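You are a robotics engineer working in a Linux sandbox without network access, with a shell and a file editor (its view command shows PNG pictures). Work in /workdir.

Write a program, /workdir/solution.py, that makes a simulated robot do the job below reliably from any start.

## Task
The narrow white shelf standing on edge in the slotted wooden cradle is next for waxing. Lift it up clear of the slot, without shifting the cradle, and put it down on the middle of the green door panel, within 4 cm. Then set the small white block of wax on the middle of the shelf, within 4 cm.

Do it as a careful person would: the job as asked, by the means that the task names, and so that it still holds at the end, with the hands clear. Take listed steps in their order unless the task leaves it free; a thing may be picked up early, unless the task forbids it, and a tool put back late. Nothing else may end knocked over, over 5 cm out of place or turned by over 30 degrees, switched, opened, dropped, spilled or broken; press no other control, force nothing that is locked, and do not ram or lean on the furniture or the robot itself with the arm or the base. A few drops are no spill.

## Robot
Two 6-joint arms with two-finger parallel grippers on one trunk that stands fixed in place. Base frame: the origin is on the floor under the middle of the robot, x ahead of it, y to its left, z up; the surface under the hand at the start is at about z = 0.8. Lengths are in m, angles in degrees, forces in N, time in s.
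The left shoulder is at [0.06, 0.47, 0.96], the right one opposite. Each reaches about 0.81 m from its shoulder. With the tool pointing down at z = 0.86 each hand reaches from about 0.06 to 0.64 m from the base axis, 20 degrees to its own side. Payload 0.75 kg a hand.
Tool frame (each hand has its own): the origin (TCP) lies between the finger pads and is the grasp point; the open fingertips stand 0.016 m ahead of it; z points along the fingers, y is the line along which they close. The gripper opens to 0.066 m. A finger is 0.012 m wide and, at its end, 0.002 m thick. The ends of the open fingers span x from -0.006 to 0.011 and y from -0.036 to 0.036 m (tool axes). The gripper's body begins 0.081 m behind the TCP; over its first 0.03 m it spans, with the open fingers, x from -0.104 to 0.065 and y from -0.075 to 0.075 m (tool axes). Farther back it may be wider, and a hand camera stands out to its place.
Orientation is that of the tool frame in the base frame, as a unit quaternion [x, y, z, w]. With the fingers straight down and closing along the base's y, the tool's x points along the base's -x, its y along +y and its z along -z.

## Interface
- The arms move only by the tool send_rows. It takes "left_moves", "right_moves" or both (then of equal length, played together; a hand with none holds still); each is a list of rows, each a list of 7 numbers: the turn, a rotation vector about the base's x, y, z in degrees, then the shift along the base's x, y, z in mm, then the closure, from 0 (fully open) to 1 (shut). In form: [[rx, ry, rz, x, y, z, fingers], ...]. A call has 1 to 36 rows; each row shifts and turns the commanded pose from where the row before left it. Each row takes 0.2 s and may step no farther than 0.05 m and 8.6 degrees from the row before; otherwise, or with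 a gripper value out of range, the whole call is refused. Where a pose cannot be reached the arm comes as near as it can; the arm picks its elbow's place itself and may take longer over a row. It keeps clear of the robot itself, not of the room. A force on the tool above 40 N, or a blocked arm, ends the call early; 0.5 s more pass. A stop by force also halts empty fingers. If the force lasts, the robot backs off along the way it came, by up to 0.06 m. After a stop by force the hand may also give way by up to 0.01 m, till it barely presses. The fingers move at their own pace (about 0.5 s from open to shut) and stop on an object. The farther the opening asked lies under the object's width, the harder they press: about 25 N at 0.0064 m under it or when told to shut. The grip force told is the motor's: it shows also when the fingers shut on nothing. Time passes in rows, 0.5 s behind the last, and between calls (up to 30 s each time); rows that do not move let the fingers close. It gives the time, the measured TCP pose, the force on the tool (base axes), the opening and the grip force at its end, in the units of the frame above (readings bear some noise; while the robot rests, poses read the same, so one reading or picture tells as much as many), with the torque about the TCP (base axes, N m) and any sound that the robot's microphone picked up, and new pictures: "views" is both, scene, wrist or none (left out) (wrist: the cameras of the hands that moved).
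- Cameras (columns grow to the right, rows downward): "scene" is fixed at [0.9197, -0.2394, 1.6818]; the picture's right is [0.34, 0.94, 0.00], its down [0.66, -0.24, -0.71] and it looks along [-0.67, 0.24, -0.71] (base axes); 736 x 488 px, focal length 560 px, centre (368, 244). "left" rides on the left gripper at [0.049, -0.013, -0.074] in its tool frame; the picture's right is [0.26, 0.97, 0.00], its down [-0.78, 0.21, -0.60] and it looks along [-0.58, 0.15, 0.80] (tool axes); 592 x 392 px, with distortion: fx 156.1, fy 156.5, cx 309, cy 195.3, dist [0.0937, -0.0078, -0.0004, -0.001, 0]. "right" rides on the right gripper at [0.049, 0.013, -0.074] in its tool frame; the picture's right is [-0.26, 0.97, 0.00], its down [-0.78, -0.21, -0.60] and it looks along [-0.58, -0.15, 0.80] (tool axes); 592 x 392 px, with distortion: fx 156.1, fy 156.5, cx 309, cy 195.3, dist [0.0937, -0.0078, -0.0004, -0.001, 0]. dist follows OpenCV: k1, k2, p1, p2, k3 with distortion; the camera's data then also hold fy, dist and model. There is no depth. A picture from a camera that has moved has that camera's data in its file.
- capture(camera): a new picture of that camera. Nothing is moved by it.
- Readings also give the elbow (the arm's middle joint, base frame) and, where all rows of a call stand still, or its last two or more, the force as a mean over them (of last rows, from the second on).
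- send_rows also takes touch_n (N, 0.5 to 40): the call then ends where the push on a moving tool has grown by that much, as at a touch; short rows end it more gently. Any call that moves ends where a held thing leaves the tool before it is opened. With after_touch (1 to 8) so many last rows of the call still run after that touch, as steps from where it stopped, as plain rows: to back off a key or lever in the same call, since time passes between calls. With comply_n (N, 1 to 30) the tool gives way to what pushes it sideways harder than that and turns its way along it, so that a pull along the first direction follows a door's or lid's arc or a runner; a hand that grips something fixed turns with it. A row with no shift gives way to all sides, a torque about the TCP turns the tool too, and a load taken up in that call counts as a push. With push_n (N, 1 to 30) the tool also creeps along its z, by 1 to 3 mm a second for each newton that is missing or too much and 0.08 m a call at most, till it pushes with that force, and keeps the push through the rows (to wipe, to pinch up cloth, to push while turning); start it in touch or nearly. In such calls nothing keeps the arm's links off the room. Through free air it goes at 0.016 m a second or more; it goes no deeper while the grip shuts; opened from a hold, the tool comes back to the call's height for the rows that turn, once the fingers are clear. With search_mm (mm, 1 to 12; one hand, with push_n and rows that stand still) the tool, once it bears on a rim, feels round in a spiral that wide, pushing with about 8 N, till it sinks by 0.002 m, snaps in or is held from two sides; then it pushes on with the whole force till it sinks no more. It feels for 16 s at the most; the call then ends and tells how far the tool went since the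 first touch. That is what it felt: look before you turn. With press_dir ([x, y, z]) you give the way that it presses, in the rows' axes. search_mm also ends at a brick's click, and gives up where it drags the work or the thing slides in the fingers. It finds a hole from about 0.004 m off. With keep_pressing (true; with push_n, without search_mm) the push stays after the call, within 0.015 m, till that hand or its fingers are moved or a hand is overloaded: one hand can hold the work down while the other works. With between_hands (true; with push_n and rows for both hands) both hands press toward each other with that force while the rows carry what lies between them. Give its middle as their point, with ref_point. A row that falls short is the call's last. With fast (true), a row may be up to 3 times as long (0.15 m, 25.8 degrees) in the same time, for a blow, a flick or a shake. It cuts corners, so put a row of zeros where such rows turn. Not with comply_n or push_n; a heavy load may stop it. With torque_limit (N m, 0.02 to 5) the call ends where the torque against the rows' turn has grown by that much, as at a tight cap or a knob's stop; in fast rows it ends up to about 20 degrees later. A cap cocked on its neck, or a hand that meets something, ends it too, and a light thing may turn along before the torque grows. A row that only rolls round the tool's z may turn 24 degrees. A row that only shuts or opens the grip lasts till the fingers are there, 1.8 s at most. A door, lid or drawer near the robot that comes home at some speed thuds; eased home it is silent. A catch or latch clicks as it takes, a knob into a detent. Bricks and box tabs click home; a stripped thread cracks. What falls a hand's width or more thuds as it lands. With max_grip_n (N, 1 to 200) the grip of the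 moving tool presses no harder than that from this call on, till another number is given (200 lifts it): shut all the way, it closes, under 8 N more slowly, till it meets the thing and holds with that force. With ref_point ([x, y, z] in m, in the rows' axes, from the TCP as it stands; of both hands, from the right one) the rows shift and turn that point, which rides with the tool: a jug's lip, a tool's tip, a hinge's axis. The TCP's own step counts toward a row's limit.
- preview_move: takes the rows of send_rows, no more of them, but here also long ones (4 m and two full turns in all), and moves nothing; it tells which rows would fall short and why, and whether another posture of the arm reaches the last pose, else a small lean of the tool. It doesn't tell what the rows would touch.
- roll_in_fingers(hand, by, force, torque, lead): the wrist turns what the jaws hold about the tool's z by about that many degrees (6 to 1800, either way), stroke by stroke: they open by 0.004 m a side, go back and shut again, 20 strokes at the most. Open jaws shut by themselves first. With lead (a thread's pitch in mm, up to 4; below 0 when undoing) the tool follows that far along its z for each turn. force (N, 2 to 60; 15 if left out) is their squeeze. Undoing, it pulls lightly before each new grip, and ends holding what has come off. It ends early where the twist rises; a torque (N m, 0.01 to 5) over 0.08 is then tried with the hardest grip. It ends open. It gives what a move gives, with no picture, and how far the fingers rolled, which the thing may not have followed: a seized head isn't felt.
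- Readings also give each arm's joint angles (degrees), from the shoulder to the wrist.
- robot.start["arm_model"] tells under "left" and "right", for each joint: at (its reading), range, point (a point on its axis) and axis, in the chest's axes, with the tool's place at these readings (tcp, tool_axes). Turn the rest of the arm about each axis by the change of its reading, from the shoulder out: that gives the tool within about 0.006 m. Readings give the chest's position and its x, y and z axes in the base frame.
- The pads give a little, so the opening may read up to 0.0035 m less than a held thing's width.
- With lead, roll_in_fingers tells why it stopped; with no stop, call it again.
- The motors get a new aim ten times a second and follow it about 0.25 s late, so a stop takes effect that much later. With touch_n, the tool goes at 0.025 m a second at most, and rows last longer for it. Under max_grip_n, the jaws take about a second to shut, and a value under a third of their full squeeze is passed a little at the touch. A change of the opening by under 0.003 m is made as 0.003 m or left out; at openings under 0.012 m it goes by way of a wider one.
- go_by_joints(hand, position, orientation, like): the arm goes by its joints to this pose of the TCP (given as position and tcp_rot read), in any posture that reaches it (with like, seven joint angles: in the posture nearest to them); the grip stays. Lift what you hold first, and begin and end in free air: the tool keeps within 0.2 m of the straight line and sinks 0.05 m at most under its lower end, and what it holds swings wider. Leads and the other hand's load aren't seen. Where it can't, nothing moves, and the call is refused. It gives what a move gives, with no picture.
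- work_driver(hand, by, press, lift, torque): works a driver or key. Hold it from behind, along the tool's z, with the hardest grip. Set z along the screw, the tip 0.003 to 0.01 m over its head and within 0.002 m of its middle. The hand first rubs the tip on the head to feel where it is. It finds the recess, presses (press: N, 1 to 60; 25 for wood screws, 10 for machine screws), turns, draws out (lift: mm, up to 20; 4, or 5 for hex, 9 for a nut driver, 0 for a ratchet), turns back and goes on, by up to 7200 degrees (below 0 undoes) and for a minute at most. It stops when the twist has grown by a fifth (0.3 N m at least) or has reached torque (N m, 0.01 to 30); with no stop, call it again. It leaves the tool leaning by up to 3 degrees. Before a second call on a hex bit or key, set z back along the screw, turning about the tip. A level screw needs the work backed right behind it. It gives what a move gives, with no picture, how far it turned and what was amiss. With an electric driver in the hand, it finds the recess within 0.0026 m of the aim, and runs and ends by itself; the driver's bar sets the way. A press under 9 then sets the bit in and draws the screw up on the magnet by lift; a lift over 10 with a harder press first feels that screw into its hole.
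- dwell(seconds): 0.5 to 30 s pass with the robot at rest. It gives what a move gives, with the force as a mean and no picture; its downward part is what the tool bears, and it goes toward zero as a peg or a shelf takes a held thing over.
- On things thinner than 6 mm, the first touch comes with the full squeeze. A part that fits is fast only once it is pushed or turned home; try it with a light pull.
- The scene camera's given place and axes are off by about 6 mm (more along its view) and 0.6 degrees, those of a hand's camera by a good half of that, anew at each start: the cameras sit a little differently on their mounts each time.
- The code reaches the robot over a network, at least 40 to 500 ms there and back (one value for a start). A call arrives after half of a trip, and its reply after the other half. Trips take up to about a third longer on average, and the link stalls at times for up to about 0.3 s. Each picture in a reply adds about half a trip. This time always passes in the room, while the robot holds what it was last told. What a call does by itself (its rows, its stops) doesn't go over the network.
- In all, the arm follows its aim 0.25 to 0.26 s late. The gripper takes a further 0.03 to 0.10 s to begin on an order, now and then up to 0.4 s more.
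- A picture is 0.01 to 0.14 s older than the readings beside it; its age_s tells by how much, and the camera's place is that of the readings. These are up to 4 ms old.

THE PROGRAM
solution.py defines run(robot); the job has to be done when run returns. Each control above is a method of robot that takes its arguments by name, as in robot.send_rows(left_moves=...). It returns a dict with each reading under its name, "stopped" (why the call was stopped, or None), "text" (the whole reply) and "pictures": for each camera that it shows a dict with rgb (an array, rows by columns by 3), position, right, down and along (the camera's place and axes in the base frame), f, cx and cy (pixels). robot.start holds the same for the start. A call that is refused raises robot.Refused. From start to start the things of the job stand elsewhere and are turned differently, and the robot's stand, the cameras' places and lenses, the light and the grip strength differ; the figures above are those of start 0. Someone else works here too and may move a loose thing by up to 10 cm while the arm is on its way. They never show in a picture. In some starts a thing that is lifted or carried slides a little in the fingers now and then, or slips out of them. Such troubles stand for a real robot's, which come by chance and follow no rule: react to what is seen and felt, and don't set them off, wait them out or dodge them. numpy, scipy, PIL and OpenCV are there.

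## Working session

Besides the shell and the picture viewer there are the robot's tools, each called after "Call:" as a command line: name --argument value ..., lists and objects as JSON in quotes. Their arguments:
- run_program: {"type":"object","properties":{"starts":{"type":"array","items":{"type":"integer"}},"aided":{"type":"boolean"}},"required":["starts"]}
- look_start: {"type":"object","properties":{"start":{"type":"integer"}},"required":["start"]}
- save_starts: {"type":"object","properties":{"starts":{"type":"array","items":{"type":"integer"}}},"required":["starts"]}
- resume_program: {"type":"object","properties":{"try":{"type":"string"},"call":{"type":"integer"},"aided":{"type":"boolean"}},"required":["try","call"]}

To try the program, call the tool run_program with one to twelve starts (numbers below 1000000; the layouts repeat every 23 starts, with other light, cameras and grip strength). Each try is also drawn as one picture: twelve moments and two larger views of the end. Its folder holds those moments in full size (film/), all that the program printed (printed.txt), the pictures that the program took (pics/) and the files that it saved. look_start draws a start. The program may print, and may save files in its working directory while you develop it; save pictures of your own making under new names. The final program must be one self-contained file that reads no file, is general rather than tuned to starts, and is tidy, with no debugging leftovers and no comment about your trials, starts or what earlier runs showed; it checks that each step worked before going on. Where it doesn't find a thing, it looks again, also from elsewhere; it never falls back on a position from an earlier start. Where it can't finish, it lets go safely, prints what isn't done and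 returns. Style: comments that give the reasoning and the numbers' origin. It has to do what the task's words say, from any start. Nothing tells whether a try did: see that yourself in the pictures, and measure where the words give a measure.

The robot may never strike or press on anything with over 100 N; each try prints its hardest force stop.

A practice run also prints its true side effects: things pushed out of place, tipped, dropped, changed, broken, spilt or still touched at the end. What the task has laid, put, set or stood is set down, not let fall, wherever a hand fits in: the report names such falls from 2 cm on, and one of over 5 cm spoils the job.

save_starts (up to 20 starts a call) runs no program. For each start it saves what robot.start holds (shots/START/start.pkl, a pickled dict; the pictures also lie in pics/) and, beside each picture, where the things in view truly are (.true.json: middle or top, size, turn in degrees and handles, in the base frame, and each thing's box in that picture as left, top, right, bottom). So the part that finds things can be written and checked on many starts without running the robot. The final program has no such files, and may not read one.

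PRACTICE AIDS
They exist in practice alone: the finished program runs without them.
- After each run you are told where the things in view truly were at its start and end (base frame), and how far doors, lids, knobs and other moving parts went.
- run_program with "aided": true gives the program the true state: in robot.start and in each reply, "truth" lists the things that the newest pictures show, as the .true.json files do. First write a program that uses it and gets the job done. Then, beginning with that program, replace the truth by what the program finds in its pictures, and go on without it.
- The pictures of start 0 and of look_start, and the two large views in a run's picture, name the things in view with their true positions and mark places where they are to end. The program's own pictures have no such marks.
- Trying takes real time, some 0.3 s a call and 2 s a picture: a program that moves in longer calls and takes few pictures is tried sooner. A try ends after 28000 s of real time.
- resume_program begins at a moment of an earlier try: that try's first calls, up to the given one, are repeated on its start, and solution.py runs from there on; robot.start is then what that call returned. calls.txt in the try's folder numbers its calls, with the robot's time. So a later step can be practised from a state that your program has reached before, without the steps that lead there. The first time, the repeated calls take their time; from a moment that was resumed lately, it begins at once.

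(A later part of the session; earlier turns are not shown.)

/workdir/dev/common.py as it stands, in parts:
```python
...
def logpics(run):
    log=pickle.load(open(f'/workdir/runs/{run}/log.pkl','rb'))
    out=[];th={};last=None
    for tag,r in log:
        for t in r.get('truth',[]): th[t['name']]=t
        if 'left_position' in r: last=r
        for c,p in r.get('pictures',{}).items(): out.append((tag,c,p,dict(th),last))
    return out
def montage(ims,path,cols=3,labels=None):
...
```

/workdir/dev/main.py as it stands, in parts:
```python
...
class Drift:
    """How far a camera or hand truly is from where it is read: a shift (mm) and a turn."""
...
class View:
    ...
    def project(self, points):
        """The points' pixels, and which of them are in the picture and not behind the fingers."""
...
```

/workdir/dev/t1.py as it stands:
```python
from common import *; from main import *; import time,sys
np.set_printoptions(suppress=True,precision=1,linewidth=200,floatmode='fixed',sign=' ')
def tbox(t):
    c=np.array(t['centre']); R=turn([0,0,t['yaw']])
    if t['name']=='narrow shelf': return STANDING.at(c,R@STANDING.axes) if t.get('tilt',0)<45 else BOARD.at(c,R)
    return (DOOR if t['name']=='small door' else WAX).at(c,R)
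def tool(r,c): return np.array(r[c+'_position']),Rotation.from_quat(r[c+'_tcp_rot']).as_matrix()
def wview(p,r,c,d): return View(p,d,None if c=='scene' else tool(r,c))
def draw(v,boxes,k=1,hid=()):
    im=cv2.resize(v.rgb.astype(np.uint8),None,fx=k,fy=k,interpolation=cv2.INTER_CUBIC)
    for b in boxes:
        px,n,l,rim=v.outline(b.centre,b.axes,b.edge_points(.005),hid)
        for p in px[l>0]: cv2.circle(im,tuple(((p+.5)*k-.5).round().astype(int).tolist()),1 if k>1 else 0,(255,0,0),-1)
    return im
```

```bash
cd /workdir; sed -n 275,570p dev/main.py
```

```text
    centres = centres[likely]
    if not len(centres):
        return []
    gap = np.clip(step * view.focal[0] / np.median(np.linalg.norm(centres - view.eye, axis=1)), 3, 16)
    axes = np.tile(turn(np.outer(yaws, UP)) @ box.axes, (len(centres), 1, 1))
    centres = np.repeat(centres, len(yaws), 0)
    scores = edge_scores(view, box, centres, axes, gap, hidden_by)[0]
    found = []
    while len(found) < keep and scores.max() > 10:
        best = scores.argmax()
        found.append(box.at(centres[best], axes[best]))
        scores[np.linalg.norm(centres - centres[best], axis=1) < 0.03] = 0
    return found


def match_edges(view, box, reach, hidden_by):
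    """Looks up to reach pixels to either side of the box's edges for the true ones. A wide reach
    trusts only the change of colour at the rim; a narrow one takes the sharpest step at any edge."""
    shape = box.edge_points(0.005)
    pixels, normal, length, rim = view.outline(box.centre, box.axes, shape, hidden_by)
    use = (length > 0) & (rim | (reach <= 3))
    points, pixels, normal, length = shape[0][use], pixels[use], normal[use], length[use]
    if not use.any():
        return points, pixels, normal, length, length
    offsets = np.arange(-reach, reach + 0.1, 0.5)
    across = normal[:, None]
    line = pixels[:, None] + offsets[:, None] * across
    step = view.step(box.colour, line - 2 * across, line + 2 * across)
    if reach > 3:
        lit = sample(view.light, line + 3 * across) > -0.9   # an edge against the dark robot is the robot's
        strength, least = step * lit * (1 - 0.4 * (offsets / reach) ** 2), 0.15
    else:
        contrast = np.linalg.norm(sample(view.sharp, line - 0.7 * across) - sample(view.sharp, line + 0.7 * across), axis=-1)
        if box.colour in view.maps:
            coloured = sample(view.maps[box.colour], line - 2 * across) > 0.3
            contrast *= np.where((rim & ~shape[5])[use, None], ramp(step, 0.03, 0.15), coloured)
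        strength, least = contrast, 8.0   # grey levels; the grain stays below
    best = np.clip(strength.argmax(1), 1, len(offsets) - 2)
    before, peak, after = (strength[np.arange(len(best)), best + k] for k in (-1, 0, 1))
    good = (peak > least) & (peak >= np.maximum(before, after))
    offset = offsets[best] + 0.25 * (after - before) / np.maximum(2 * peak - before - after, 1e-6)
    # A match is as sure as its reach allows, and no surer than the things are true to a box: 1 mm.
    rough = 0.001 * view.focal[0] / view.local(box.centre + points @ box.axes.T)[:, 2]
    doubt = np.hypot(max(0.6, reach / 4), rough)
    # Neighbours err alike, so 30 pixels of edge count as one measurement.
    weight = np.sqrt(np.minimum(length / 30, 1))
    return points[good], (pixels + offset[:, None] * normal)[good], normal[good], weight[good], doubt[good]


WIDE, NARROW = (20, 14, 9, 6, 4, 2.5, 2.5), (8, 5, 3, 2.5)
ON_TABLE = [30, 30, 0, 0, 0, 15]   # spread of a thing that can only slide and turn


def fit(views, boxes, spreads, reaches, hidden_by=(), with_drifts=True):
    """Moves the boxes (by about their spreads) and the views' drifts till the edges agree."""
    drifts = list(dict.fromkeys(view.drift for view in views)) if with_drifts else []
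    spread = np.concatenate([drift.spread for drift in drifts] + list(spreads)).astype(float)
    state = np.concatenate([drift.value for drift in drifts] + [np.zeros(6)] * len(boxes))
    free = spread > 0

    def apply(values):
        state[free] = values
        parts = state.reshape(-1, 6).copy()
        for drift, part in zip(drifts, parts):
            drift.set(part)
        return [box.moved(part) for box, part in zip(boxes, parts[len(drifts):])]

    def residuals(values):
        moved = apply(values)
        out = [values / spread[free]]
        for view, k, (points, pixels, normal, weight, doubt) in matches:
            miss = ((view.pixels(moved[k].centre + points @ moved[k].axes.T) - pixels) * normal).sum(1) / doubt
            out.append(1.5 * weight * np.sign(miss) * np.sqrt(np.log1p(miss ** 2)))   # Cauchy loss
        return np.concatenate(out)

    now = boxes
    for reach in reaches:
        matches = [(view, k, match_edges(view, box, reach, [*hidden_by, *now[:k], *now[k + 1:]]))
                   for view in views for k, box in enumerate(now)]
        now = apply(least_squares(residuals, state[free], x_scale=np.minimum(spread[free], 5), max_nfev=8).x)
    return now


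def find(views, box, window, step, yaws, hidden_by=(), allowed=None):
    """Searches each view for the box; gives the place that all views together bear out best, and its likeness."""
    best, best_likeness = None, 0.0
    for view in views:
        for guess in search(view, box, window, step, yaws, hidden_by, 4, allowed):
            found, = fit(views, [guess], [ON_TABLE], NARROW, hidden_by, with_drifts=False)
            score = likeness(views, found, hidden_by)
            if score > best_likeness:
                best, best_likeness = found, score
    return best, best_likeness


def around(point, radius):
    return point[:2] - radius, point[:2] + radius


# ---------------------------------------------------------------- the arms

SHOULDER = {"left": np.array([0.06, 0.47, 0.96]), "right": np.array([0.06, -0.47, 0.96])}
# From the arm model: the links, and the wrist's distance behind the TCP. The arm is straight at
# 0.606 m from shoulder to wrist; REACH leaves room for corrections.
UPPER_ARM, FOREARM, HAND, REACH = 0.306, 0.3, 0.2, 0.58
OPENING = 0.066
# Points on the outside of the open gripper (tool axes): fingers, body and wrist.
HULL = np.array([[x, side * y, z] for side in (-1, 1) for xs, y, z in [
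    ((-0.006, 0.011), 0.036, 0.016), ((-0.01, 0.012), 0.046, -0.008), ((-0.015, 0.014), 0.056, -0.032),
    ((-0.02, 0.016), 0.066, -0.056), ((-0.03, 0.02), 0.075, -0.081), ((-0.104, 0.065), 0.04, -0.081),
    ((-0.104, 0.065), 0.075, -0.111), ((-0.05, 0.05), 0.05, -0.2)] for x in xs])


class Unfinished(Exception):
    """The job can't go on."""


def posture_cost(name, position, axes):
    """0 for an easy pose; 1 for each centimetre out of reach and for each 10 degrees of awkward wrist."""
    arm = position - HAND * axes[:, 2] - SHOULDER[name]
    span = np.linalg.norm(arm)
    # The elbow is up, so the forearm dips below the line from shoulder to wrist.
    dip = np.arccos(min(1.0, (FOREARM ** 2 + span ** 2 - UPPER_ARM ** 2) / (2 * FOREARM * span)))
    forearm = turn(bearing(arm) * UP) @ turn([0, np.degrees(np.arccos(arm[2] / span) + dip), 0])
    x, y, z = (forearm.T @ axes).T
    bend = np.degrees(np.arccos(np.clip(z[2], -1, 1)))
    roll = max(abs(bearing(z)), abs(bearing([-x[2], y[2]])))
    # The wrist's two rolls end at 175 degrees, and with a straight wrist they spin for the smallest turn.
    return max(0.0, span - REACH) / 0.01 + max(0.0, 20 - bend) / 10 + max(0.0, roll - 145) / 10


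def clearance(position, axes, obstacles):
    return min(box.distance(position + HULL @ axes.T).min() for box in obstacles)


def pointing(direction, tilt):
    """Tool axes with the fingers tilted from straight down toward a compass direction, closing
    across it, and the camera behind them."""
    return turn(direction * UP) @ turn([0, 180 - tilt, 0])


class Hand:
    """One arm. Poses are true ones, as far as its drift is known."""

    def __init__(self, robot, name):
        self.robot, self.name = robot, name
        self.closure = 0.0
        self.forget_drift()
        self.read(robot.start)

    def forget_drift(self):
        """The drift holds only near the posture where it was seen."""
        self.drift = Drift(4, 3.5)

    def read(self, reply):
        self.told = np.array(reply[self.name + "_position"]), Rotation.from_quat(reply[self.name + "_tcp_rot"]).as_matrix()
        self.width = reply[self.name + "_width"]
        self.stopped = reply["stopped"]

    @property
    def pose(self):
        return self.told[0] + self.drift.shift, self.drift.twist @ self.told[1]

    def send(self, rows, **options):
        for first in range(0, len(rows), 36):
            part = [[float(value) for value in row] for row in rows[first:first + 36]]
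            self.read(self.robot.send_rows(**{self.name + "_moves": part}, **options))
            if self.stopped:
                break

    def follow(self, poses, pace):
        """Goes through the poses in straight lines at pace m a row; a degree counts as 5 mm."""
        rows, (here, facing) = [], self.pose
        for position, axes in poses:
            shift, twist = position - here, self.drift.twist.T @ rotvec(axes @ facing.T)
            count = int(max(np.linalg.norm(shift), 0.005 * np.linalg.norm(twist)) / pace) + 1
            rows += [[*twist / count, *shift * 1000 / count, self.closure]] * count
            here, facing = position, axes
        self.send(rows)

    def miss(self, position, axes):
        """How far the hand is from a pose; a degree counts as 2 mm, as at the foot of a held shelf."""
        here, facing = self.pose
        return max(np.linalg.norm(position - here), 0.002 * np.linalg.norm(rotvec(axes @ facing.T)))

    def move(self, position, axes, pace=0.03, within=0.01, tries=3):
        """The soft joints leave the hand up to 3 cm short, so what is missing is sent again."""
        for _ in range(tries):
            self.follow([(position, axes)], pace)
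            if self.stopped or self.miss(position, axes) < within:
                break
        return self.miss(position, axes)

    def travel(self, position, axes):
        """A long move through free air. Friction alone can stop it by force, so it is tried twice."""
        self.forget_drift()
        if self.move(position, axes) > 0.03 and self.move(position, axes) > 0.03:
            raise Unfinished(f"the {self.name} arm did not get to its place ({self.stopped or 'out of reach'})")

    def grip(self, width, rows=1):
        """Takes the fingers to this width (0: shut with full force), the more slowly the more rows."""
        start = 1 - self.width / OPENING if width > 0 else 1.0
        self.closure = 1 - width / OPENING
        steps = np.linspace(np.clip(start, 0, 1), self.closure, rows + 1)[1:]
        self.send([[0] * 6 + [closure] for closure in steps])

    def holds(self, width):
        """The pads give, so the opening reads up to 3.5 mm under the thing's width."""
        return self.closure == 1 and width - 0.006 < self.width < width + 0.004

    def look(self):
        return View(self.robot.capture(camera=self.name)["pictures"][self.name], self.drift, self.told)


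# ---------------------------------------------------------------- plans

# The shelf is taken by its faces at the middle of its upper edge, DEPTH down. The hand leans
# LEAN along the shelf, which brings the wrist nearer to the shoulder when the shelf is laid.
DEPTH, LEAN = 0.025, 25
SHELF_GRIP = np.array([0, BOARD.size[1] / 2 - DEPTH, 0]), turn([0, 0, -LEAN]) @ turn([90, 0, 0])
# The shelf's foot is set on the door with the shelf SLOPE from level: as flat as the gripper's
# body allows. The lower finger then lets its raised edge down.
SLOPE = 35


def carried(box, grip):
    """The pose of a hand that has the box in this grip (its pose in the box's axes)."""
    return box.centre + box.axes @ grip[0], box.axes @ grip[1]


def held(box, grip, pose):
    """The box in this grip of a hand at this pose."""
    axes = pose[1] @ grip[1].T
    return box.at(pose[0] - axes @ grip[0], axes)


def grip_of(box, pose):
    return box.axes.T @ (pose[0] - box.centre), box.axes.T @ pose[1]


class Laying:
    """One way to lay the shelf on the door. Its foot points along ahead; side is +1 or -1 as the
    hand leans to the left or the right of that."""

    def __init__(self, door, direction, side):
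        self.direction, self.side = direction, side
        self.ahead = heading(direction)
        along = heading(direction + 90 * side)
        # Where it ends: on the middle, unless a corner would then come near the plate.
        self.flat = BOARD.at(door.centre + UP * (door.size[2] + BOARD.size[2]) / 2, turn((direction + 90) * UP))
        self.offset = np.clip(PLATE.centre[0] + PLATE.extent[0] + 0.02 - self.flat.centre[0] + self.flat.extent[0], 0, 0.015)
        self.flat.centre[0] += self.offset
        # Where it is let go: turned up about the far lower edge.
        foot = self.flat.centre + self.ahead * BOARD.size[1] / 2 - UP * BOARD.size[2] / 2
        raise_it = turn(SLOPE * np.cross(UP, self.ahead))
        axes = np.column_stack([along, -self.ahead, np.cross(along, -self.ahead)])
        self.sloped = BOARD.at(foot + raise_it @ (self.flat.centre - foot), raise_it @ axes)

    def way_out(self, position):
        """From where the fingers open: down till the lower one is just over the door, then back."""
        low = position - 0.015 * UP
        return low, low - 0.05 * self.ahead + 0.004 * UP

    def cost(self, door, obstacles):
        position, axes = carried(self.sloped, SHELF_GRIP)
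        stations = [position + 0.05 * UP, position, *self.way_out(position)]
        room = min(clearance(station, axes, obstacles) for station in stations)
        on_plate = max(0.0, PLATE.centre[0] + PLATE.extent[0] + 0.015 - self.flat.centre[0] + self.flat.extent[0])
        return (max(posture_cost("left", station, axes) for station in stations) + max(0.0, 0.015 - room) / 0.01
                + on_plate / 0.005 + self.offset / 0.03 + abs(wrap(self.flat.yaw - door.yaw, 180)) / 30)


def plan_laying(door, obstacles):
    """The shelf goes in line with the door, or as nearly as the left arm can. Its foot points away
    from the shoulder, and the hand turns by less than a half turn from where it takes the shelf."""
    away = bearing(door.centre - SHOULDER["left"])
    directions = door.yaw + 90 + np.arange(0, 360, 5)
    ways = [Laying(door, direction, side) for direction in directions if abs(wrap(direction - away)) < 80
            for side in (1, -1) if abs(wrap(direction + 90 * side - 90)) < 115]
    return min(ways, key=lambda way: way.cost(door, obstacles))


# The wax is gripped 21 mm over its foot, so that the fingertips stay 5 mm over what it lies on.
WAX_GRIP_HEIGHT = 0.021


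def plan_wax(wax, goal, obstacles):
    """The hand, the direction and tilt of its fingers, and whether it reaches the goal too.
    The same tilt serves to take and to set down, so that the wax stays level."""
    position = wax.centre + UP * (WAX_GRIP_HEIGHT - wax.size[2] / 2)
    plans = []
    for name, quarter, tilt in itertools.product(SHOULDER, range(4), range(0, 45, 5)):
        direction = wax.yaw + 90 * quarter
        swivel = abs(wrap(direction - bearing(position - SHOULDER[name])))
        if swivel > 120:
            continue
```

```bash
cd /workdir; sed -n 570,600p dev/main.py; cat dev/t4.py dev/kin.py; ls runs/007_start3 runs/007_start3/film; cat runs/007_start3/printed.txt
```

```text
            continue
        axes = pointing(direction, tilt)
        taking = max(posture_cost(name, position + lift * UP, axes) for lift in (0, 0.06))
        setting = posture_cost(name, goal + 0.06 * UP, pointing(bearing(goal - SHOULDER[name]), tilt))
        reaches = setting < 0.5
        cramped = max(0.0, 0.015 - clearance(position, axes, obstacles)) / 0.003
        # Across its narrow side the fingers have 13 mm to spare, across the wide one 8 mm.
        cost = 2 * taking + cramped + (setting if reaches else 3) + tilt / 40 + 0.5 * (quarter % 2) + swivel / 200
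        plans.append((cost, name, direction, tilt, reaches))
    return min(plans)[1:]


# ---------------------------------------------------------------- the job

# Where the hands wait, out of the scene camera's way, and places from which they overlook the table.
REST = {"left": np.array([0.3, 0.46, 1.1]), "right": np.array([0.34, -0.44, 1.1])}
OVERLOOK = [("left", np.array([0.36, 0.25, 1.1])), ("right", np.array([0.36, -0.15, 1.1])),
            ("left", np.array([0.28, 0.05, 1.1]))]
# The task allows 4 cm; the rest is for the error of the measurement.
CENTRED = 0.027
HELD = [12, 12, 12, 4, 4, 4]   # spread of a held shelf: the hand's drift, and sliding in the fingers


class Job:
    def __init__(self, robot):
        self.robot = robot
        self.hands = {name: Hand(robot, name) for name in SHOULDER}
        self.left, self.right = self.hands.values()
        self.scene_drift = Drift(6, 0.6)
        self.watching = False   # whether the right hand is at its lookout over the door
        self.door = self.shelf = None
from t1 import *
import kin
print(SHELF_GRIP[1].round(2), kin.grip(np.zeros(3),np.array([1,0,0.]),np.array([0,1,0.]),25)[1].round(2),sep='\n')
for i in range(23):
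    s,th=load(i); S,D,W=(tbox(th[n]) for n in('narrow shelf','small door','wax block'))
    obs=[PLATE,*cradle_of(S)]
    t0=time.time(); L=plan_laying(D,obs); p,R=carried(L.sloped,SHELF_GRIP)
    q,d=kin.ik('left',p+[0,0,.05],R)
    room=[min(clearance(x,R,[o]) for x in (p,*L.way_out(p)))*1000 for o in obs]
    goal=L.flat.centre+UP*(.008+WAX_GRIP_HEIGHT)
    n,g,t,re=plan_wax(W,goal,obs+[D,L.flat])
    print(i,'dir %.0f side %d off %.0f cost %.1f'%(wrap(L.direction),L.side,L.offset*1000,L.cost(D,obs)),'d %.3f'%d,None if q is None else q.astype(int),np.array(room),'minx %.3f'%(L.flat.centre[0]-L.flat.extent[0]),'| wax',n,'%.0f'%wrap(g),'wide' if abs(wrap(g-W.yaw,180))>45 else '',t,re,'%.0f'%(1000*clearance(W.centre+UP*.0085,pointing(g,t),obs+[D,L.flat])),'%.1fs'%(time.time()-t0))
import numpy as np
from scipy.spatial.transform import Rotation as Rot
Z=np.array([0,0,1.])
SH={'left':np.array([.06,.47,.96]),'right':np.array([.06,-.47,.96])}
def ik(hand,p,R):
    w=p-0.1997*R[:,2]-SH[hand]; d=np.linalg.norm(w)
    a,b=.3059,.3
    if d>a+b: return None,d
    yaw=np.arctan2(w[1],w[0]); el=np.arctan2(np.hypot(*w[:2]),w[2])
    up=el-np.arccos((a*a+d*d-b*b)/(2*a*d)); fo=el+np.arccos((b*b+d*d-a*a)/(2*b*d))
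    F=Rot.from_euler('ZY',[yaw,fo]).as_matrix()
    e=Rot.from_matrix(F.T@R).as_euler('ZYZ',degrees=True)
    return np.r_[np.degrees([yaw,up-np.radians(11.22),fo-up+np.radians(11.22)]),e].round(0),d
def hd(a): return np.array([np.cos(np.radians(a)),np.sin(np.radians(a)),0])
def grip(c,u,w,al,depth=.018):
    ca,sa=np.cos(np.radians(al)),np.sin(np.radians(al))
    z=-ca*w-sa*u;x=ca*u-sa*w
    return c+(0.06-depth)*w,np.c_[x,np.cross(z,x),z]
def ikx(hand,p,R):
    w=p-0.1997*R[:,2]-SH[hand]; d=np.linalg.norm(w)
    a,b=.3059,.3
    yaw=np.arctan2(w[1],w[0]); el=np.arctan2(np.hypot(*w[:2]),w[2])
    up=el-np.arccos((a*a+d*d-b*b)/(2*a*d)); fo=el+np.arccos((b*b+d*d-a*a)/(2*b*d))
    F=Rot.from_euler('ZY',[yaw,fo]).as_matrix()
    e=Rot.from_matrix(F.T@R).as_euler('ZYZ',degrees=True)
    return np.r_[np.degrees([yaw,up-np.radians(11.22),fo-up+np.radians(11.22)]),e]
def jac(hand,q):
    q=np.radians(q); up=q[1]+np.radians(11.22); fo=q[1]+q[2]
    R0=Rot.from_euler('Z',q[0]).as_matrix(); y=R0[:,1]
    el=SH[hand]+.3059*Rot.from_euler('ZY',[q[0],up]).as_matrix()[:,2]
    F=Rot.from_euler('ZY',[q[0],fo]).as_matrix(); w=el+.3*F[:,2]
    F5=F@Rot.from_euler('Z',q[3]).as_matrix(); R=F@Rot.from_euler('ZYZ',q[3:]).as_matrix(); p=w+.1997*R[:,2]
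    ax=[Z,y,y,F[:,2],F5[:,1],R[:,2]]; pt=[SH[hand],SH[hand],el,w,w,w]
    return np.array([np.r_[np.cross(a,p-o),a] for a,o in zip(ax,pt)]).T,p,R
runs/007_start3:
calls.txt
film
film.png
log.pkl
my.txt
pics
printed.txt
solution.py

runs/007_start3/film:
00_0s.png
01_21s.png
02_42s.png
03_58s.png
04_77s.png
05_103s.png
06_116s.png
07_146s.png
08_173s.png
09_202s.png
10_225s.png
11_257s.png
```

```bash
cd /workdir; for r in 007_start1 007_start21; do echo == $r; cat runs/$r/my.txt; done | cut -c1-220
```

```text
== 007_start1
door <0.390 -0.191 0.808 y89.9 t0.0,0.0> 0.7302
        #1 watch right t4 p[0.4388, -0.41, 1.0837] w0.0660 F[-17.6, 2.8, -8.1]
      T2 shelf[0.53, 0.18, 0.878, -90.0, 0] door[0.395, -0.17, 0.808, -90.0, 0] wax[0.366, 0.064, 0.812, -94.0, 0] cradle[0.53, 0.18, 0.83, -90.0, 0]
shelf <0.526 0.141 0.878 y89.9 t0.0,90.0> 0.7681
        #4 take_shelf left t12 p[0.5231, 0.2925, 1.0427] w0.0660 F[-18.9, 2.7, -7.4]
wrist shelf <0.545 0.124 0.878 y94.6 t0.0,90.0> 0.6983
        #6 take_shelf left t15 p[0.5447, 0.1304, 0.9717] w0.0660 F[-22.6, 11.9, -4.1]
        #7 take_shelf left t16 p[0.5472, 0.1289, 0.9749] w0.0660 F[-24.7, 13.4, -6.6]
near shelf <0.530 0.179 0.878 y88.4 t0.0,90.0> 0.8854 0.001873 [0.3 -0.9 -3.0 2.1 -0.4 -5.9]
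        #9 take_shelf left t18 p[0.5281, 0.1797, 0.9108] w0.0660 F[21.5, -9.1, -1.5]
        #10 take_shelf left t19 p[0.5301, 0.1796, 0.9283] w0.0660 F[20.8, -9.7, -0.3]
near shelf <0.528 0.181 0.878 y88.9 t0.0,90.0> 0.7121 0.0009559 [0.0 -0.0 -3.9 2.0 0.6 -5.4]
        #12 take_shelf left t21 p[0.529, 0.1812, 0.9188] w0.0660 F[20.4, -9.1, -0.5]
        #13 take_shelf left t22 p[0.5288, 0.183, 0.9157] w0.0660 F[20.3, -8.7, -1.5]
        #14 take_shelf left t23 p[0.5283, 0.1822, 0.9157] w0.0660 F[17.2, -6.3, -2.2]
        #15 take_shelf left t24 p[0.528, 0.1818, 0.9161] w0.0660 F[17.1, -5.8, -2.2]
at shelf 0.001016
        #16 take_shelf left t26 p[0.528, 0.181, 0.917] w0.0156 F[15.9, -6.9, -0.1]
      T17 shelf[0.528, 0.18, 0.878, -90.0, 1] cradle[0.529, 0.18, 0.83, -90.0, 0]
door again <0.396 -0.172 0.808 y90.1 t0.0,0.0> 0.8875 [-0.6 0.3 -3.2 -2.6 -2.1 3.7]
lift [0.0 0.0 0.0] [0.0 0.0 0.0]
        #19 lift_shelf left t28 p[0.5269, 0.1823, 0.9173] w0.0156 F[-0.6, 0.1, -6.0]
lift [-1.1 1.3 0.3] [0.4 0.4 0.1]
        #20 lift_shelf left t29 p[0.5268, 0.1822, 0.9203] w0.0156 F[-1.4, 0.5, -13.1]
lift [-1.2 1.2 3.3] [0.4 0.5 -0.2]
        #21 lift_shelf left t30 p[0.5278, 0.1805, 0.9247] w0.0156 F[4.1, -1.7, -11.9]
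lift [-0.2 -0.5 7.7] [0.1 0.5 -0.3]
        #22 lift_shelf left t31 p[0.5284, 0.1797, 0.9315] w0.0156 F[-0.6, 0.0, -13.9]
lift [0.4 -1.3 14.5] [-0.1 0.3 0.2]
        #23 lift_shelf left t32 p[0.5284, 0.1797, 0.9387] w0.0156 F[6.7, -2.0, -11.4]
lift [0.4 -1.3 21.7] [0.1 -0.2 0.2]
        #24 lift_shelf left t33 p[0.528, 0.1805, 0.9456] w0.0156 F[1.2, -1.2, -13.2]
lift [0.0 -0.5 28.6] [0.1 -0.2 -0.3]
        #25 lift_shelf left t34 p[0.5286, 0.1804, 0.9538] w0.0156 F[1.3, -0.5, -13.5]
lift [0.6 -0.6 36.8] [-0.1 0.1 -0.1]
        #26 lift_shelf left t35 p[0.5283, 0.1807, 0.9603] w0.0156 F[0.9, -0.9, -12.8]
lift [0.3 -0.3 43.3] [-0.1 0.1 -0.2]
        #27 lift_shelf left t36 p[0.5283, 0.1816, 0.9668] w0.0156 F[0.5, -1.1, -13.6]
lift [0.3 0.6 49.8] [-0.0 0.1 -0.1]
        #28 lift_shelf left t37 p[0.5306, 0.1823, 0.9731] w0.0156 F[1.3, -0.5, -12.5]
lift [2.6 1.3 56.1] [0.1 -0.3 0.4]
        #29 lift_shelf left t39 p[0.5306, 0.1802, 1.0487] w0.0156 F[-9.0, 4.3, -12.1]
        #30 lift_shelf left t40 p[0.5283, 0.1803, 1.0398] w0.0156 F[19.4, -7.9, 3.3]
        #31 carry_shelf left t44 p[0.3778, -0.1668, 0.9503] w0.0156 F[-8.0, 26.8, -3.0]
        #32 carry_shelf left t45 p[0.3833, -0.1714, 0.9476] w0.0156 F[-9.1, 29.2, -3.2]
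      T33 shelf[0.427, -0.166, 0.922, -94.0, 58] cradle[0.528, 0.18, 0.83, -90.0, 0]
held <0.393 -0.180 0.808 y90.1 t0.0,0.0> <0.424 -0.171 0.917 y86.2 t5.1,31.3> (0.6682, 0.7768) [-0.7 50.8 5.1] [2.8 3.1 -3.3]
        #35 lower_shelf left t49 p[0.3715, -0.178, 0.9117] w0.0156 F[1.9, -8.5, 0.0]
lower 0.002115
      T36 shelf[0.415, -0.174, 0.885, -94.0, 54]
held <0.395 -0.180 0.808 y90.1 t0.0,0.0> <0.413 -0.180 0.880 y85.8 t-0.9,34.4> (0.6488, 0.7827) [-1.3 52.6 2.8] [3.4 2.9 -3.1]
        #38 lower_shelf left t51 p[0.3683, -0.1798, 0.8896] w0.0156 F[-1.4, 1.8, 1.3]
lower 0.003198
        #39 lower_shelf left t55 p[0.3664, -0.1809, 0.8885] w0.0660 F[1.2, -5.2, 0.7]
        #40 lower_shelf left t57 p[0.3662, -0.1819, 0.8813] w0.0660 F[0.1, -1.7, 3.4]
        #41 lower_shelf left t58 p[0.3653, -0.1804, 0.8732] w0.0660 F[-1.0, 0.9, 3.3]
        #42 lower_shelf left t61 p[0.3243, -0.1731, 0.858] w0.0653 F[7.8, -22.4, -6.6]
        #43 lower_shelf left t63 p[0.3145, -0.1835, 1.0087] w0.0656 F[-0.5, 3.8, -7.0]
        #44 lower_shelf left t64 p[0.3141, -0.1794, 1.0197] w0.0656 F[6.3, -31.5, 2.0]
        #45 rest left t69 p[0.2998, 0.4649, 1.1357] w0.0656 F[-9.0, -0.2, -10.1]
        #46 rest left t70 p[0.3017, 0.4602, 1.1035] w0.0656 F[2.9, -0.9, 6.0]
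      T47 shelf[0.411, -0.175, 0.824, -98.0, 90]
flat <0.394 -0.175 0.808 y89.7 t0.0,0.0> <0.410 -0.183 0.824 y82.3 t0.0,0.0> 0.8234
wax ((<0.367 0.058 0.812 y86.7 t0.0,0.0>, 0.6886), (<0.315 -0.323 0.829 y89.4 t0.0,0.0>, 0.2718), (<0.362 -0.326 0.845 y-1.5 t0.0,0.0>, 0.4117))
plan right 86.67 15 True
        #49 take_wax right t78 p[0.364, 0.0259, 0.9253] w0.0660 F[-15.5, -21.8, -4.7]
wrist wax 0.11 <0.366 0.064 0.812 y80.2 t0.0,0.0> 0.6645
   fitted <0.368 0.074 0.812 y80.5 t0.0,0.0> 0.6014 [-0.0 -0.2 2.6 2.4 -0.5 -0.0]
        #51 take_wax right t81 p[0.3668, 0.0618, 0.8638] w0.0660 F[-16.1, -28.4, -2.2]
        #52 take_wax right t82 p[0.3661, 0.0613, 0.8629] w0.0660 F[-12.9, -22.9, -2.4]
wrist wax 0.05 <0.368 0.068 0.812 y80.3 t0.0,0.0> 0.6298
   fitted <0.369 0.063 0.812 y79.6 t0.0,0.0> 0.7733 [-0.0 0.1 5.0 -2.1 -0.6 -1.1]
        #54 take_wax right t84 p[0.3673, 0.0619, 0.8221] w0.0660 F[9.2, 11.6, 14.1]
        #55 take_wax right t85 p[0.3692, 0.0641, 0.8224] w0.0660 F[-4.9, -10.7, 11.1]
wrist wax 0 <0.374 0.067 0.812 y79.1 t0.0,0.0> 0.5931
   fitted <0.372 0.066 0.812 y85.3 t0.0,0.0> 0.7494 [0.0 0.0 1.4 0.3 -4.6 4.2]
        #57 take_wax right t87 p[0.371, 0.0669, 0.8211] w0.0655 F[-19.6, -29.4, 8.0]
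        #58 take_wax right t89 p[0.3762, 0.0654, 0.821] w0.0389 F[-16.2, -25.3, 5.5]
        #59 take_wax right t91 p[0.3738, 0.0682, 0.9187] w0.0389 F[-13.5, -20.6, -2.0]
        #60 take_wax right t92 p[0.3735, 0.0655, 0.9035] w0.0389 F[10.7, 16.1, -6.2]
        #61 take_wax right t93 p[0.3761, 0.0652, 0.9277] w0.0389 F[-0.5, 0.1, -9.1]
        #62 set_down_wax right t96 p[0.4103, -0.1793, 0.9618] w0.0388 F[13.4, 12.8, 0.3]
        #63 set_down_wax right t97 p[0.4102, -0.1849, 0.9502] w0.0388 F[5.7, 6.0, 5.2]
        #64 set_down_wax right t98 p[0.4101, -0.1845, 0.9426] w0.0388 F[-2.7, -1.5, 1.9]
        #65 set_down_wax right t100 p[0.4094, -0.1845, 0.876] w0.0388 F[2.2, 2.2, 6.5]
        #66 set_down_wax right t102 p[0.4103, -0.1838, 0.8527] w0.0388 F[1.9, -0.2, 15.2]
set 0.002847
        #67 set_down_wax right t103 p[0.4128, -0.1862, 0.8524] w0.0653 F[1.2, -2.7, 10.5]
        #68 set_down_wax right t105 p[0.3982, -0.194, 0.8758] w0.0658 F[4.7, 4.0, -9.0]
        #69 back_off right t106 p[0.3981, -0.194, 0.8761] w0.0658 F[4.9, 3.0, -9.2]
        #70 back_off right t107 p[0.4012, -0.1915, 0.9744] w0.0658 F[0.2, 0.3, -9.5]
        #71 rest right t110 p[0.3446, -0.4356, 1.1107] w0.0658 F[1.9, 0.4, -8.7]
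        #72 rest right t111 p[0.3409, -0.4411, 1.1058] w0.0658 F[14.6, 3.0, 9.6]
        #73 watch right t113 p[0.4375, -0.3985, 1.0786] w0.0658 F[-18.7, 3.8, -7.6]
      T74 shelf[0.406, -0.172, 0.824, -98.0, 90] wax[0.401, -0.182, 0.844, -135.0, 0]
flat <0.396 -0.171 0.808 y89.9 t0.0,0.0> <0.407 -0.173 0.824 y82.0 t0.0,0.0> 0.8289
wax ((<0.230 0.015 0.812 y17.5 t0.0,0.0>, 0.1774), (<0.316 -0.277 0.829 y87.2 t0.0,0.0>, 0.1574), (<0.403 -0.183 0.845 y45.9 t0.0,0.0>, 0.6087))
== 007_start21
door <0.292 -0.014 0.808 y91.4 t0.0,0.0> 0.8805
        #1 watch right t3 p[0.3416, -0.2361, 1.0782] w0.0659 F[-8.0, -4.6, -2.1]
      T2 shelf[0.48, 0.272, 0.878, -90.0, 0] door[0.297, -0.012, 0.808, 92.0, 0] wax[0.262, 0.186, 0.812, -162.0, 0] cradle[0.48, 0.272, 0.83, -90.0, 0]
shelf <0.477 0.269 0.878 y89.7 t0.0,90.0> 0.4845
        #4 take_shelf left t11 p[0.4739, 0.419, 1.0429] w0.0659 F[-16.4, -2.5, -7.0]
wrist shelf <0.475 0.269 0.878 y89.3 t0.0,90.0> 0.6799
        #6 take_shelf left t14 p[0.4784, 0.2766, 0.9809] w0.0659 F[3.0, -0.2, 7.2]
        #7 take_shelf left t15 p[0.4777, 0.274, 0.9771] w0.0659 F[0.8, -0.1, 5.4]
near shelf <0.478 0.275 0.878 y89.9 t0.0,90.0> 0.9045 0.00107 [-0.0 -0.0 -6.1 1.5 -1.2 0.6]
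        #9 take_shelf left t16 p[0.4773, 0.2734, 0.9324] w0.0659 F[3.3, -1.5, 5.9]
near shelf <0.478 0.276 0.878 y89.9 t0.0,90.0> 0.3492 0.002579 [0.0 -0.0 -5.9 1.5 -1.1 0.6]
        #11 take_shelf left t18 p[0.4772, 0.2758, 0.919] w0.0659 F[2.7, -0.5, 6.0]
at shelf 0.0008726
        #12 take_shelf left t19 p[0.4779, 0.276, 0.9178] w0.0158 F[2.5, 0.7, 6.6]
      T13 shelf[0.478, 0.272, 0.878, -90.0, 1] cradle[0.479, 0.272, 0.83, -90.0, 0]
door again <0.297 -0.008 0.808 y91.8 t0.0,0.0> 0.9259 [-1.2 -1.0 0.7 0.5 1.0 0.7]
lift [0.0 0.0 0.0] [0.0 0.0 0.0]
        #15 lift_shelf left t21 p[0.477, 0.2769, 0.9177] w0.0158 F[-10.2, 1.9, -3.8]
lift [-0.9 0.9 -0.1] [0.2 0.4 0.2]
        #16 lift_shelf left t22 p[0.4756, 0.2778, 0.9201] w0.0158 F[-12.2, 2.1, -7.5]
lift [-2.3 1.8 2.3] [0.6 1.1 0.1]
        #17 lift_shelf left t23 p[0.4768, 0.2766, 0.922] w0.0158 F[-9.2, 2.4, -9.5]
lift [-1.1 0.6 4.2] [0.2 1.0 0.0]
        #18 lift_shelf left t24 p[0.4776, 0.2755, 0.9234] w0.0158 F[-6.3, 2.1, -12.0]
lift [-0.3 -0.5 5.6] [0.2 0.8 0.1]
        #19 lift_shelf left t25 p[0.4777, 0.2749, 0.9254] w0.0158 F[4.8, -1.3, -11.7]
lift [-0.2 -1.1 7.6] [-0.1 0.5 -0.3]
        #20 lift_shelf left t26 p[0.4784, 0.2757, 0.9317] w0.0158 F[0.7, -0.4, -13.4]
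lift [0.5 -0.3 13.9] [0.0 -0.2 0.0]
        #21 lift_shelf left t26 p[0.4779, 0.2756, 0.9399] w0.0158 F[-0.1, -0.3, -14.1]
lift [0.0 -0.4 22.1] [0.0 -0.4 -0.1]
        #22 lift_shelf left t27 p[0.4785, 0.2758, 0.9468] w0.0158 F[0.1, -1.3, -14.2]
lift [0.6 -0.2 29.0] [0.0 -0.1 -0.2]
        #23 lift_shelf left t28 p[0.4789, 0.2759, 0.9535] w0.0158 F[1.4, -0.5, -14.0]
lift [1.0 -0.1 35.7] [-0.1 0.3 0.1]
        #24 lift_shelf left t29 p[0.479, 0.2761, 0.9608] w0.0158 F[0.9, -1.2, -15.2]
lift [1.1 0.1 43.0] [-0.0 0.2 0.1]
        #25 lift_shelf left t30 p[0.4787, 0.277, 0.9678] w0.0158 F[3.3, -1.7, -11.3]
lift [0.8 1.0 50.0] [0.1 -0.2 0.1]
        #26 lift_shelf left t31 p[0.4777, 0.2762, 0.9747] w0.0158 F[0.3, 0.7, -13.1]
lift [-0.2 0.2 56.9] [-0.1 -0.2 0.1]
        #27 lift_shelf left t33 p[0.482, 0.2744, 1.0378] w0.0158 F[1.3, -1.2, -12.4]
        #28 carry_shelf left t38 p[0.2799, -0.0031, 0.9627] w0.0158 F[-1.9, 14.5, -1.6]
        #29 carry_shelf left t38 p[0.2834, -0.0063, 0.9478] w0.0158 F[-3.9, 14.1, -0.6]
      T30 shelf[0.305, -0.017, 0.922, -95.0, 55] cradle[0.478, 0.272, 0.83, -90.0, 0]
      T31 shelf[0.305, -0.018, 0.921, -95.0, 55]
held <0.317 -0.010 0.808 y92.0 t0.0,0.0> <0.318 -0.016 0.919 y84.9 t-0.1,32.1> (0.5216, 0.614) [6.5 45.2 5.6] [2.5 1.1 1.9]
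        #32 lower_shelf left t41 p[0.2998, -0.0055, 0.9123] w0.0158 F[-1.5, 0.6, 2.4]
        #33 lower_shelf left t42 p[0.2995, -0.0039, 0.9086] w0.0158 F[0.3, -1.9, 2.0]
lower 0.001836
      T34 shelf[0.32, -0.012, 0.881, -93.0, 52]
      T35 shelf[0.32, -0.012, 0.88, -93.0, 52]
held <0.319 -0.010 0.808 y91.6 t0.0,0.0> <0.334 -0.010 0.879 y87.1 t0.3,35.1> (0.4677, 0.6072) [4.3 45.5 3.9] [2.2 1.4 1.4]
        #36 lower_shelf left t44 p[0.2996, -0.0051, 0.8872] w0.0158 F[-0.4, -1.8, 4.1]
        #37 lower_shelf left t45 p[0.2995, -0.0055, 0.8857] w0.0160 F[0.8, -3.1, 5.4]
lower 0.00261
        #38 lower_shelf left t49 p[0.2988, -0.0056, 0.885] w0.0659 F[-0.2, -2.4, -0.4]
        #39 lower_shelf left t51 p[0.2983, -0.0049, 0.866] w0.0659 F[-0.2, 0.4, 2.9]
        #40 lower_shelf left t52 p[0.2981, -0.0063, 0.8666] w0.0659 F[1.2, -4.5, 1.4]
        #41 lower_shelf left t54 p[0.251, 0.0004, 0.8624] w0.0659 F[3.7, -13.3, -9.0]
        #42 lower_shelf left t56 p[0.2493, -0.0055, 1.0103] w0.0659 F[1.5, -0.6, -8.4]
        #43 rest left t61 p[0.2975, 0.4588, 1.1217] w0.0659 F[-7.8, 0.5, -10.3]
        #44 rest left t62 p[0.2998, 0.4605, 1.1053] w0.0659 F[0.2, -0.2, 6.7]
      T45 shelf[0.333, -0.013, 0.824, -96.0, 90]
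flat <0.312 -0.007 0.808 y91.7 t0.0,0.0> <0.342 -0.007 0.824 y84.6 t0.0,0.0> 0.9177
wax ((<0.271 0.191 0.812 y18.4 t0.0,0.0>, 0.7254), (<0.282 0.159 0.829 y124.6 t0.0,0.0>, 0.2774), (<0.321 0.137 0.845 y-5.2 t0.0,0.0>, 0.4359))
plan left 288.4 0 True
        #47 take_wax left t69 p[0.2695, 0.1973, 0.9268] w0.0659 F[-7.6, 9.9, 0.1]
wrist wax 0.11 <0.259 0.187 0.812 y19.1 t0.0,0.0> 0.7398
   fitted <0.259 0.186 0.812 y19.1 t0.0,0.0> 0.7362 [-0.0 0.0 -0.9 -0.9 -0.5 -0.0]
        #49 take_wax left t71 p[0.2624, 0.1816, 0.8746] w0.0659 F[2.7, -2.0, 6.4]
        #50 take_wax left t72 p[0.2591, 0.1854, 0.8708] w0.0659 F[2.9, -1.4, 5.9]
wrist wax 0.05 <0.261 0.186 0.812 y19.1 t0.0,0.0> 0.7198
   fitted <0.262 0.186 0.812 y18.6 t0.0,0.0> 0.718 [-0.0 -0.0 -0.9 -0.7 -1.8 -0.3]
        #52 take_wax left t74 p[0.262, 0.1861, 0.8224] w0.0659 F[1.4, -4.0, 6.7]
wrist wax 0 <0.262 0.185 0.812 y18.4 t0.0,0.0> 0.2432
   fitted <0.262 0.186 0.812 y17.2 t0.0,0.0> 0.2404 [0.0 -0.0 -1.1 -1.2 -2.0 -1.6]
        #54 take_wax left t76 p[0.2617, 0.1864, 0.8206] w0.0489 F[3.5, -7.2, 11.2]
        #55 take_wax left t78 p[0.2602, 0.1899, 0.9168] w0.0489 F[-0.5, 1.0, -8.6]
        #56 take_wax left t79 p[0.2623, 0.187, 0.9293] w0.0489 F[0.5, 1.0, -9.2]
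        #57 set_down_wax left t81 p[0.3433, -0.0085, 0.9461] w0.0489 F[-14.6, 24.5, -7.6]
        #58 set_down_wax left t83 p[0.3419, -0.0083, 0.8791] w0.0489 F[1.8, -4.2, 5.7]
        #59 set_down_wax left t85 p[0.342, -0.0078, 0.8548] w0.0489 F[-1.3, 1.7, 11.2]
        #60 set_down_wax left t86 p[0.3423, -0.0082, 0.8536] w0.0489 F[7.7, -11.1, 17.0]
set 0.003839
        #61 set_down_wax left t87 p[0.3423, -0.0081, 0.8536] w0.0659 F[6.3, -10.5, 1.4]
        #62 set_down_wax left t89 p[0.3406, -0.0025, 0.8728] w0.0659 F[-4.1, 7.4, -6.2]
        #63 back_off left t90 p[0.3405, -0.0023, 0.8732] w0.0659 F[-4.6, 5.6, -5.5]
        #64 back_off left t91 p[0.3439, -0.0059, 0.9892] w0.0659 F[-13.2, 23.7, -7.1]
        #65 back_off left t92 p[0.3415, -0.002, 0.958] w0.0659 F[16.2, -27.1, 5.7]
        #66 back_off left t93 p[0.3405, -0.0029, 0.9652] w0.0659 F[8.2, -12.2, -2.6]
        #67 rest left t97 p[0.3013, 0.4581, 1.1213] w0.0659 F[2.2, -0.3, -8.6]
        #68 rest left t98 p[0.2991, 0.4614, 1.1069] w0.0659 F[8.2, -1.2, 7.9]
      T69 wax[0.341, -0.011, 0.844, -150.0, 0]
flat <0.311 -0.007 0.808 y91.6 t0.0,0.0> <0.341 -0.006 0.824 y84.6 t0.0,0.0> 0.9287
wax ((<0.667 0.449 0.812 y176.6 t0.0,0.0>, 0.5052), (<0.232 0.161 0.829 y88.3 t0.0,0.0>, 0.2317), (<0.355 -0.002 0.845 y30.2 t0.0,0.0>, 0.4743))
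plan left 356.6 15 True
        #71 take_wax left t105 p[0.6302, 0.4494, 0.9226] w0.0659 F[-20.3, 0.4, -2.0]
wrist wax 0.11 <0.690 0.428 0.812 y157.8 t0.0,0.0> 0.3733
   fitted <0.686 0.424 0.812 y157.9 t0.0,0.0> 0.3872 [0.1 0.1 -0.3 -2.2 1.6 0.1]
        #73 take_wax left t108 p[0.6769, 0.432, 0.8685] w0.0659 F[-27.5, 1.7, -1.6]
        #74 take_wax left t108 p[0.6762, 0.4281, 0.8674] w0.0659 F[11.7, -0.3, 3.4]
wrist wax 0.05 <0.671 0.431 0.812 y145.8 t0.0,0.0> 0.3749
   fitted <0.672 0.429 0.812 y148.3 t0.0,0.0> 0.3711 [-0.0 0.0 0.1 -3.0 2.4 1.5]
        #76 take_wax left t111 p[0.6723, 0.427, 0.8284] w0.0659 F[5.7, 0.0, 5.4]
        #77 take_wax left t112 p[0.6706, 0.4287, 0.8197] w0.0659 F[-7.7, -0.2, 5.2]
wrist wax 0 <0.676 0.430 0.812 y143.7 t0.0,0.0> 0.2363
   fitted <0.678 0.429 0.812 y144.2 t0.0,0.0> 0.2276 [-0.0 0.0 0.4 -1.9 -0.7 -0.9]
        #79 take_wax left t113 p[0.6771, 0.429, 0.8192] w0.0659 F[-29.7, 0.3, 2.9]
        #80 take_wax left t115 p[0.6788, 0.4306, 0.8205] w0.0034 F[-28.6, 1.5, 2.0]
        #81 back_off left t116 p[0.6787, 0.4305, 0.82] w0.0655 F[18.1, -0.9, 2.1]
        #82 back_off left t118 p[0.6773, 0.4298, 0.8908] w0.0655 F[-3.5, -0.5, -7.5]
        #83 back_off left t119 p[0.6801, 0.4306, 0.9183] w0.0655 F[-1.1, -0.8, -8.0]
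        #84 rest left t123 p[0.3081, 0.4602, 1.1317] w0.0655 F[11.5, 0.8, 6.0]
        #85 rest left t124 p[0.298, 0.4598, 1.1013] w0.0655 F[10.5, -1.5, 7.8]
flat <0.311 -0.006 0.808 y91.7 t0.0,0.0> <0.340 -0.006 0.824 y84.6 t0.0,0.0> 0.9269
wax ((<0.643 0.281 0.812 y172.4 t0.0,0.0>, 0.2877), (<0.232 0.161 0.829 y88.0 t0.0,0.0>, 0.2331), (<0.354 -0.003 0.845 y32.4 t0.0,0.0>, 0.4738))
```

View /workdir/start0/pics/000_scene.png

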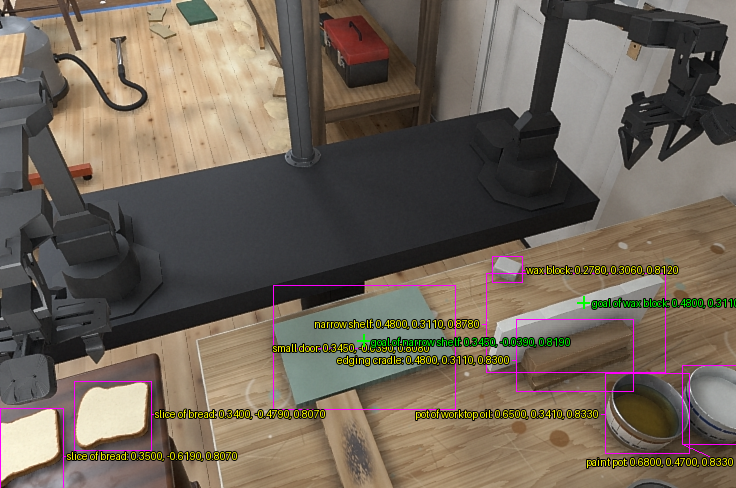

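```bash
cd /workdir/dev; cat > t9.py <<'E'
from t1 import *
# crops round the wax lying on the shelf
ims=[];lb=[]
for run in sys.argv[1:]:
    L=logpics(run); n=0
    for t,c,p,th,r in L:
        if t=='measure_shelf' and th['wax block']['centre'][2]>0.835 and n<2:
            v=wview(p,r,c,Drift(1,1)); px,_=v.project(np.array(th['wax block']['centre']))
            x,y=px.astype(int); im=cv2.copyMakeBorder(p['rgb'],80,80,80,80,cv2.BORDER_CONSTANT)[y+20:y+140,x:x+160]
            ims.append(cv2.resize(im,None,fx=2.5,fy=2.5,interpolation=cv2.INTER_CUBIC)); lb.append(run+c); n+=1
montage(ims,'/tmp/a.png',4,lb)
E
python3 t9.py 006_start18 006_start2 007_start1 007_start3 007_start13 007_start21
```

```text
(no output)
```

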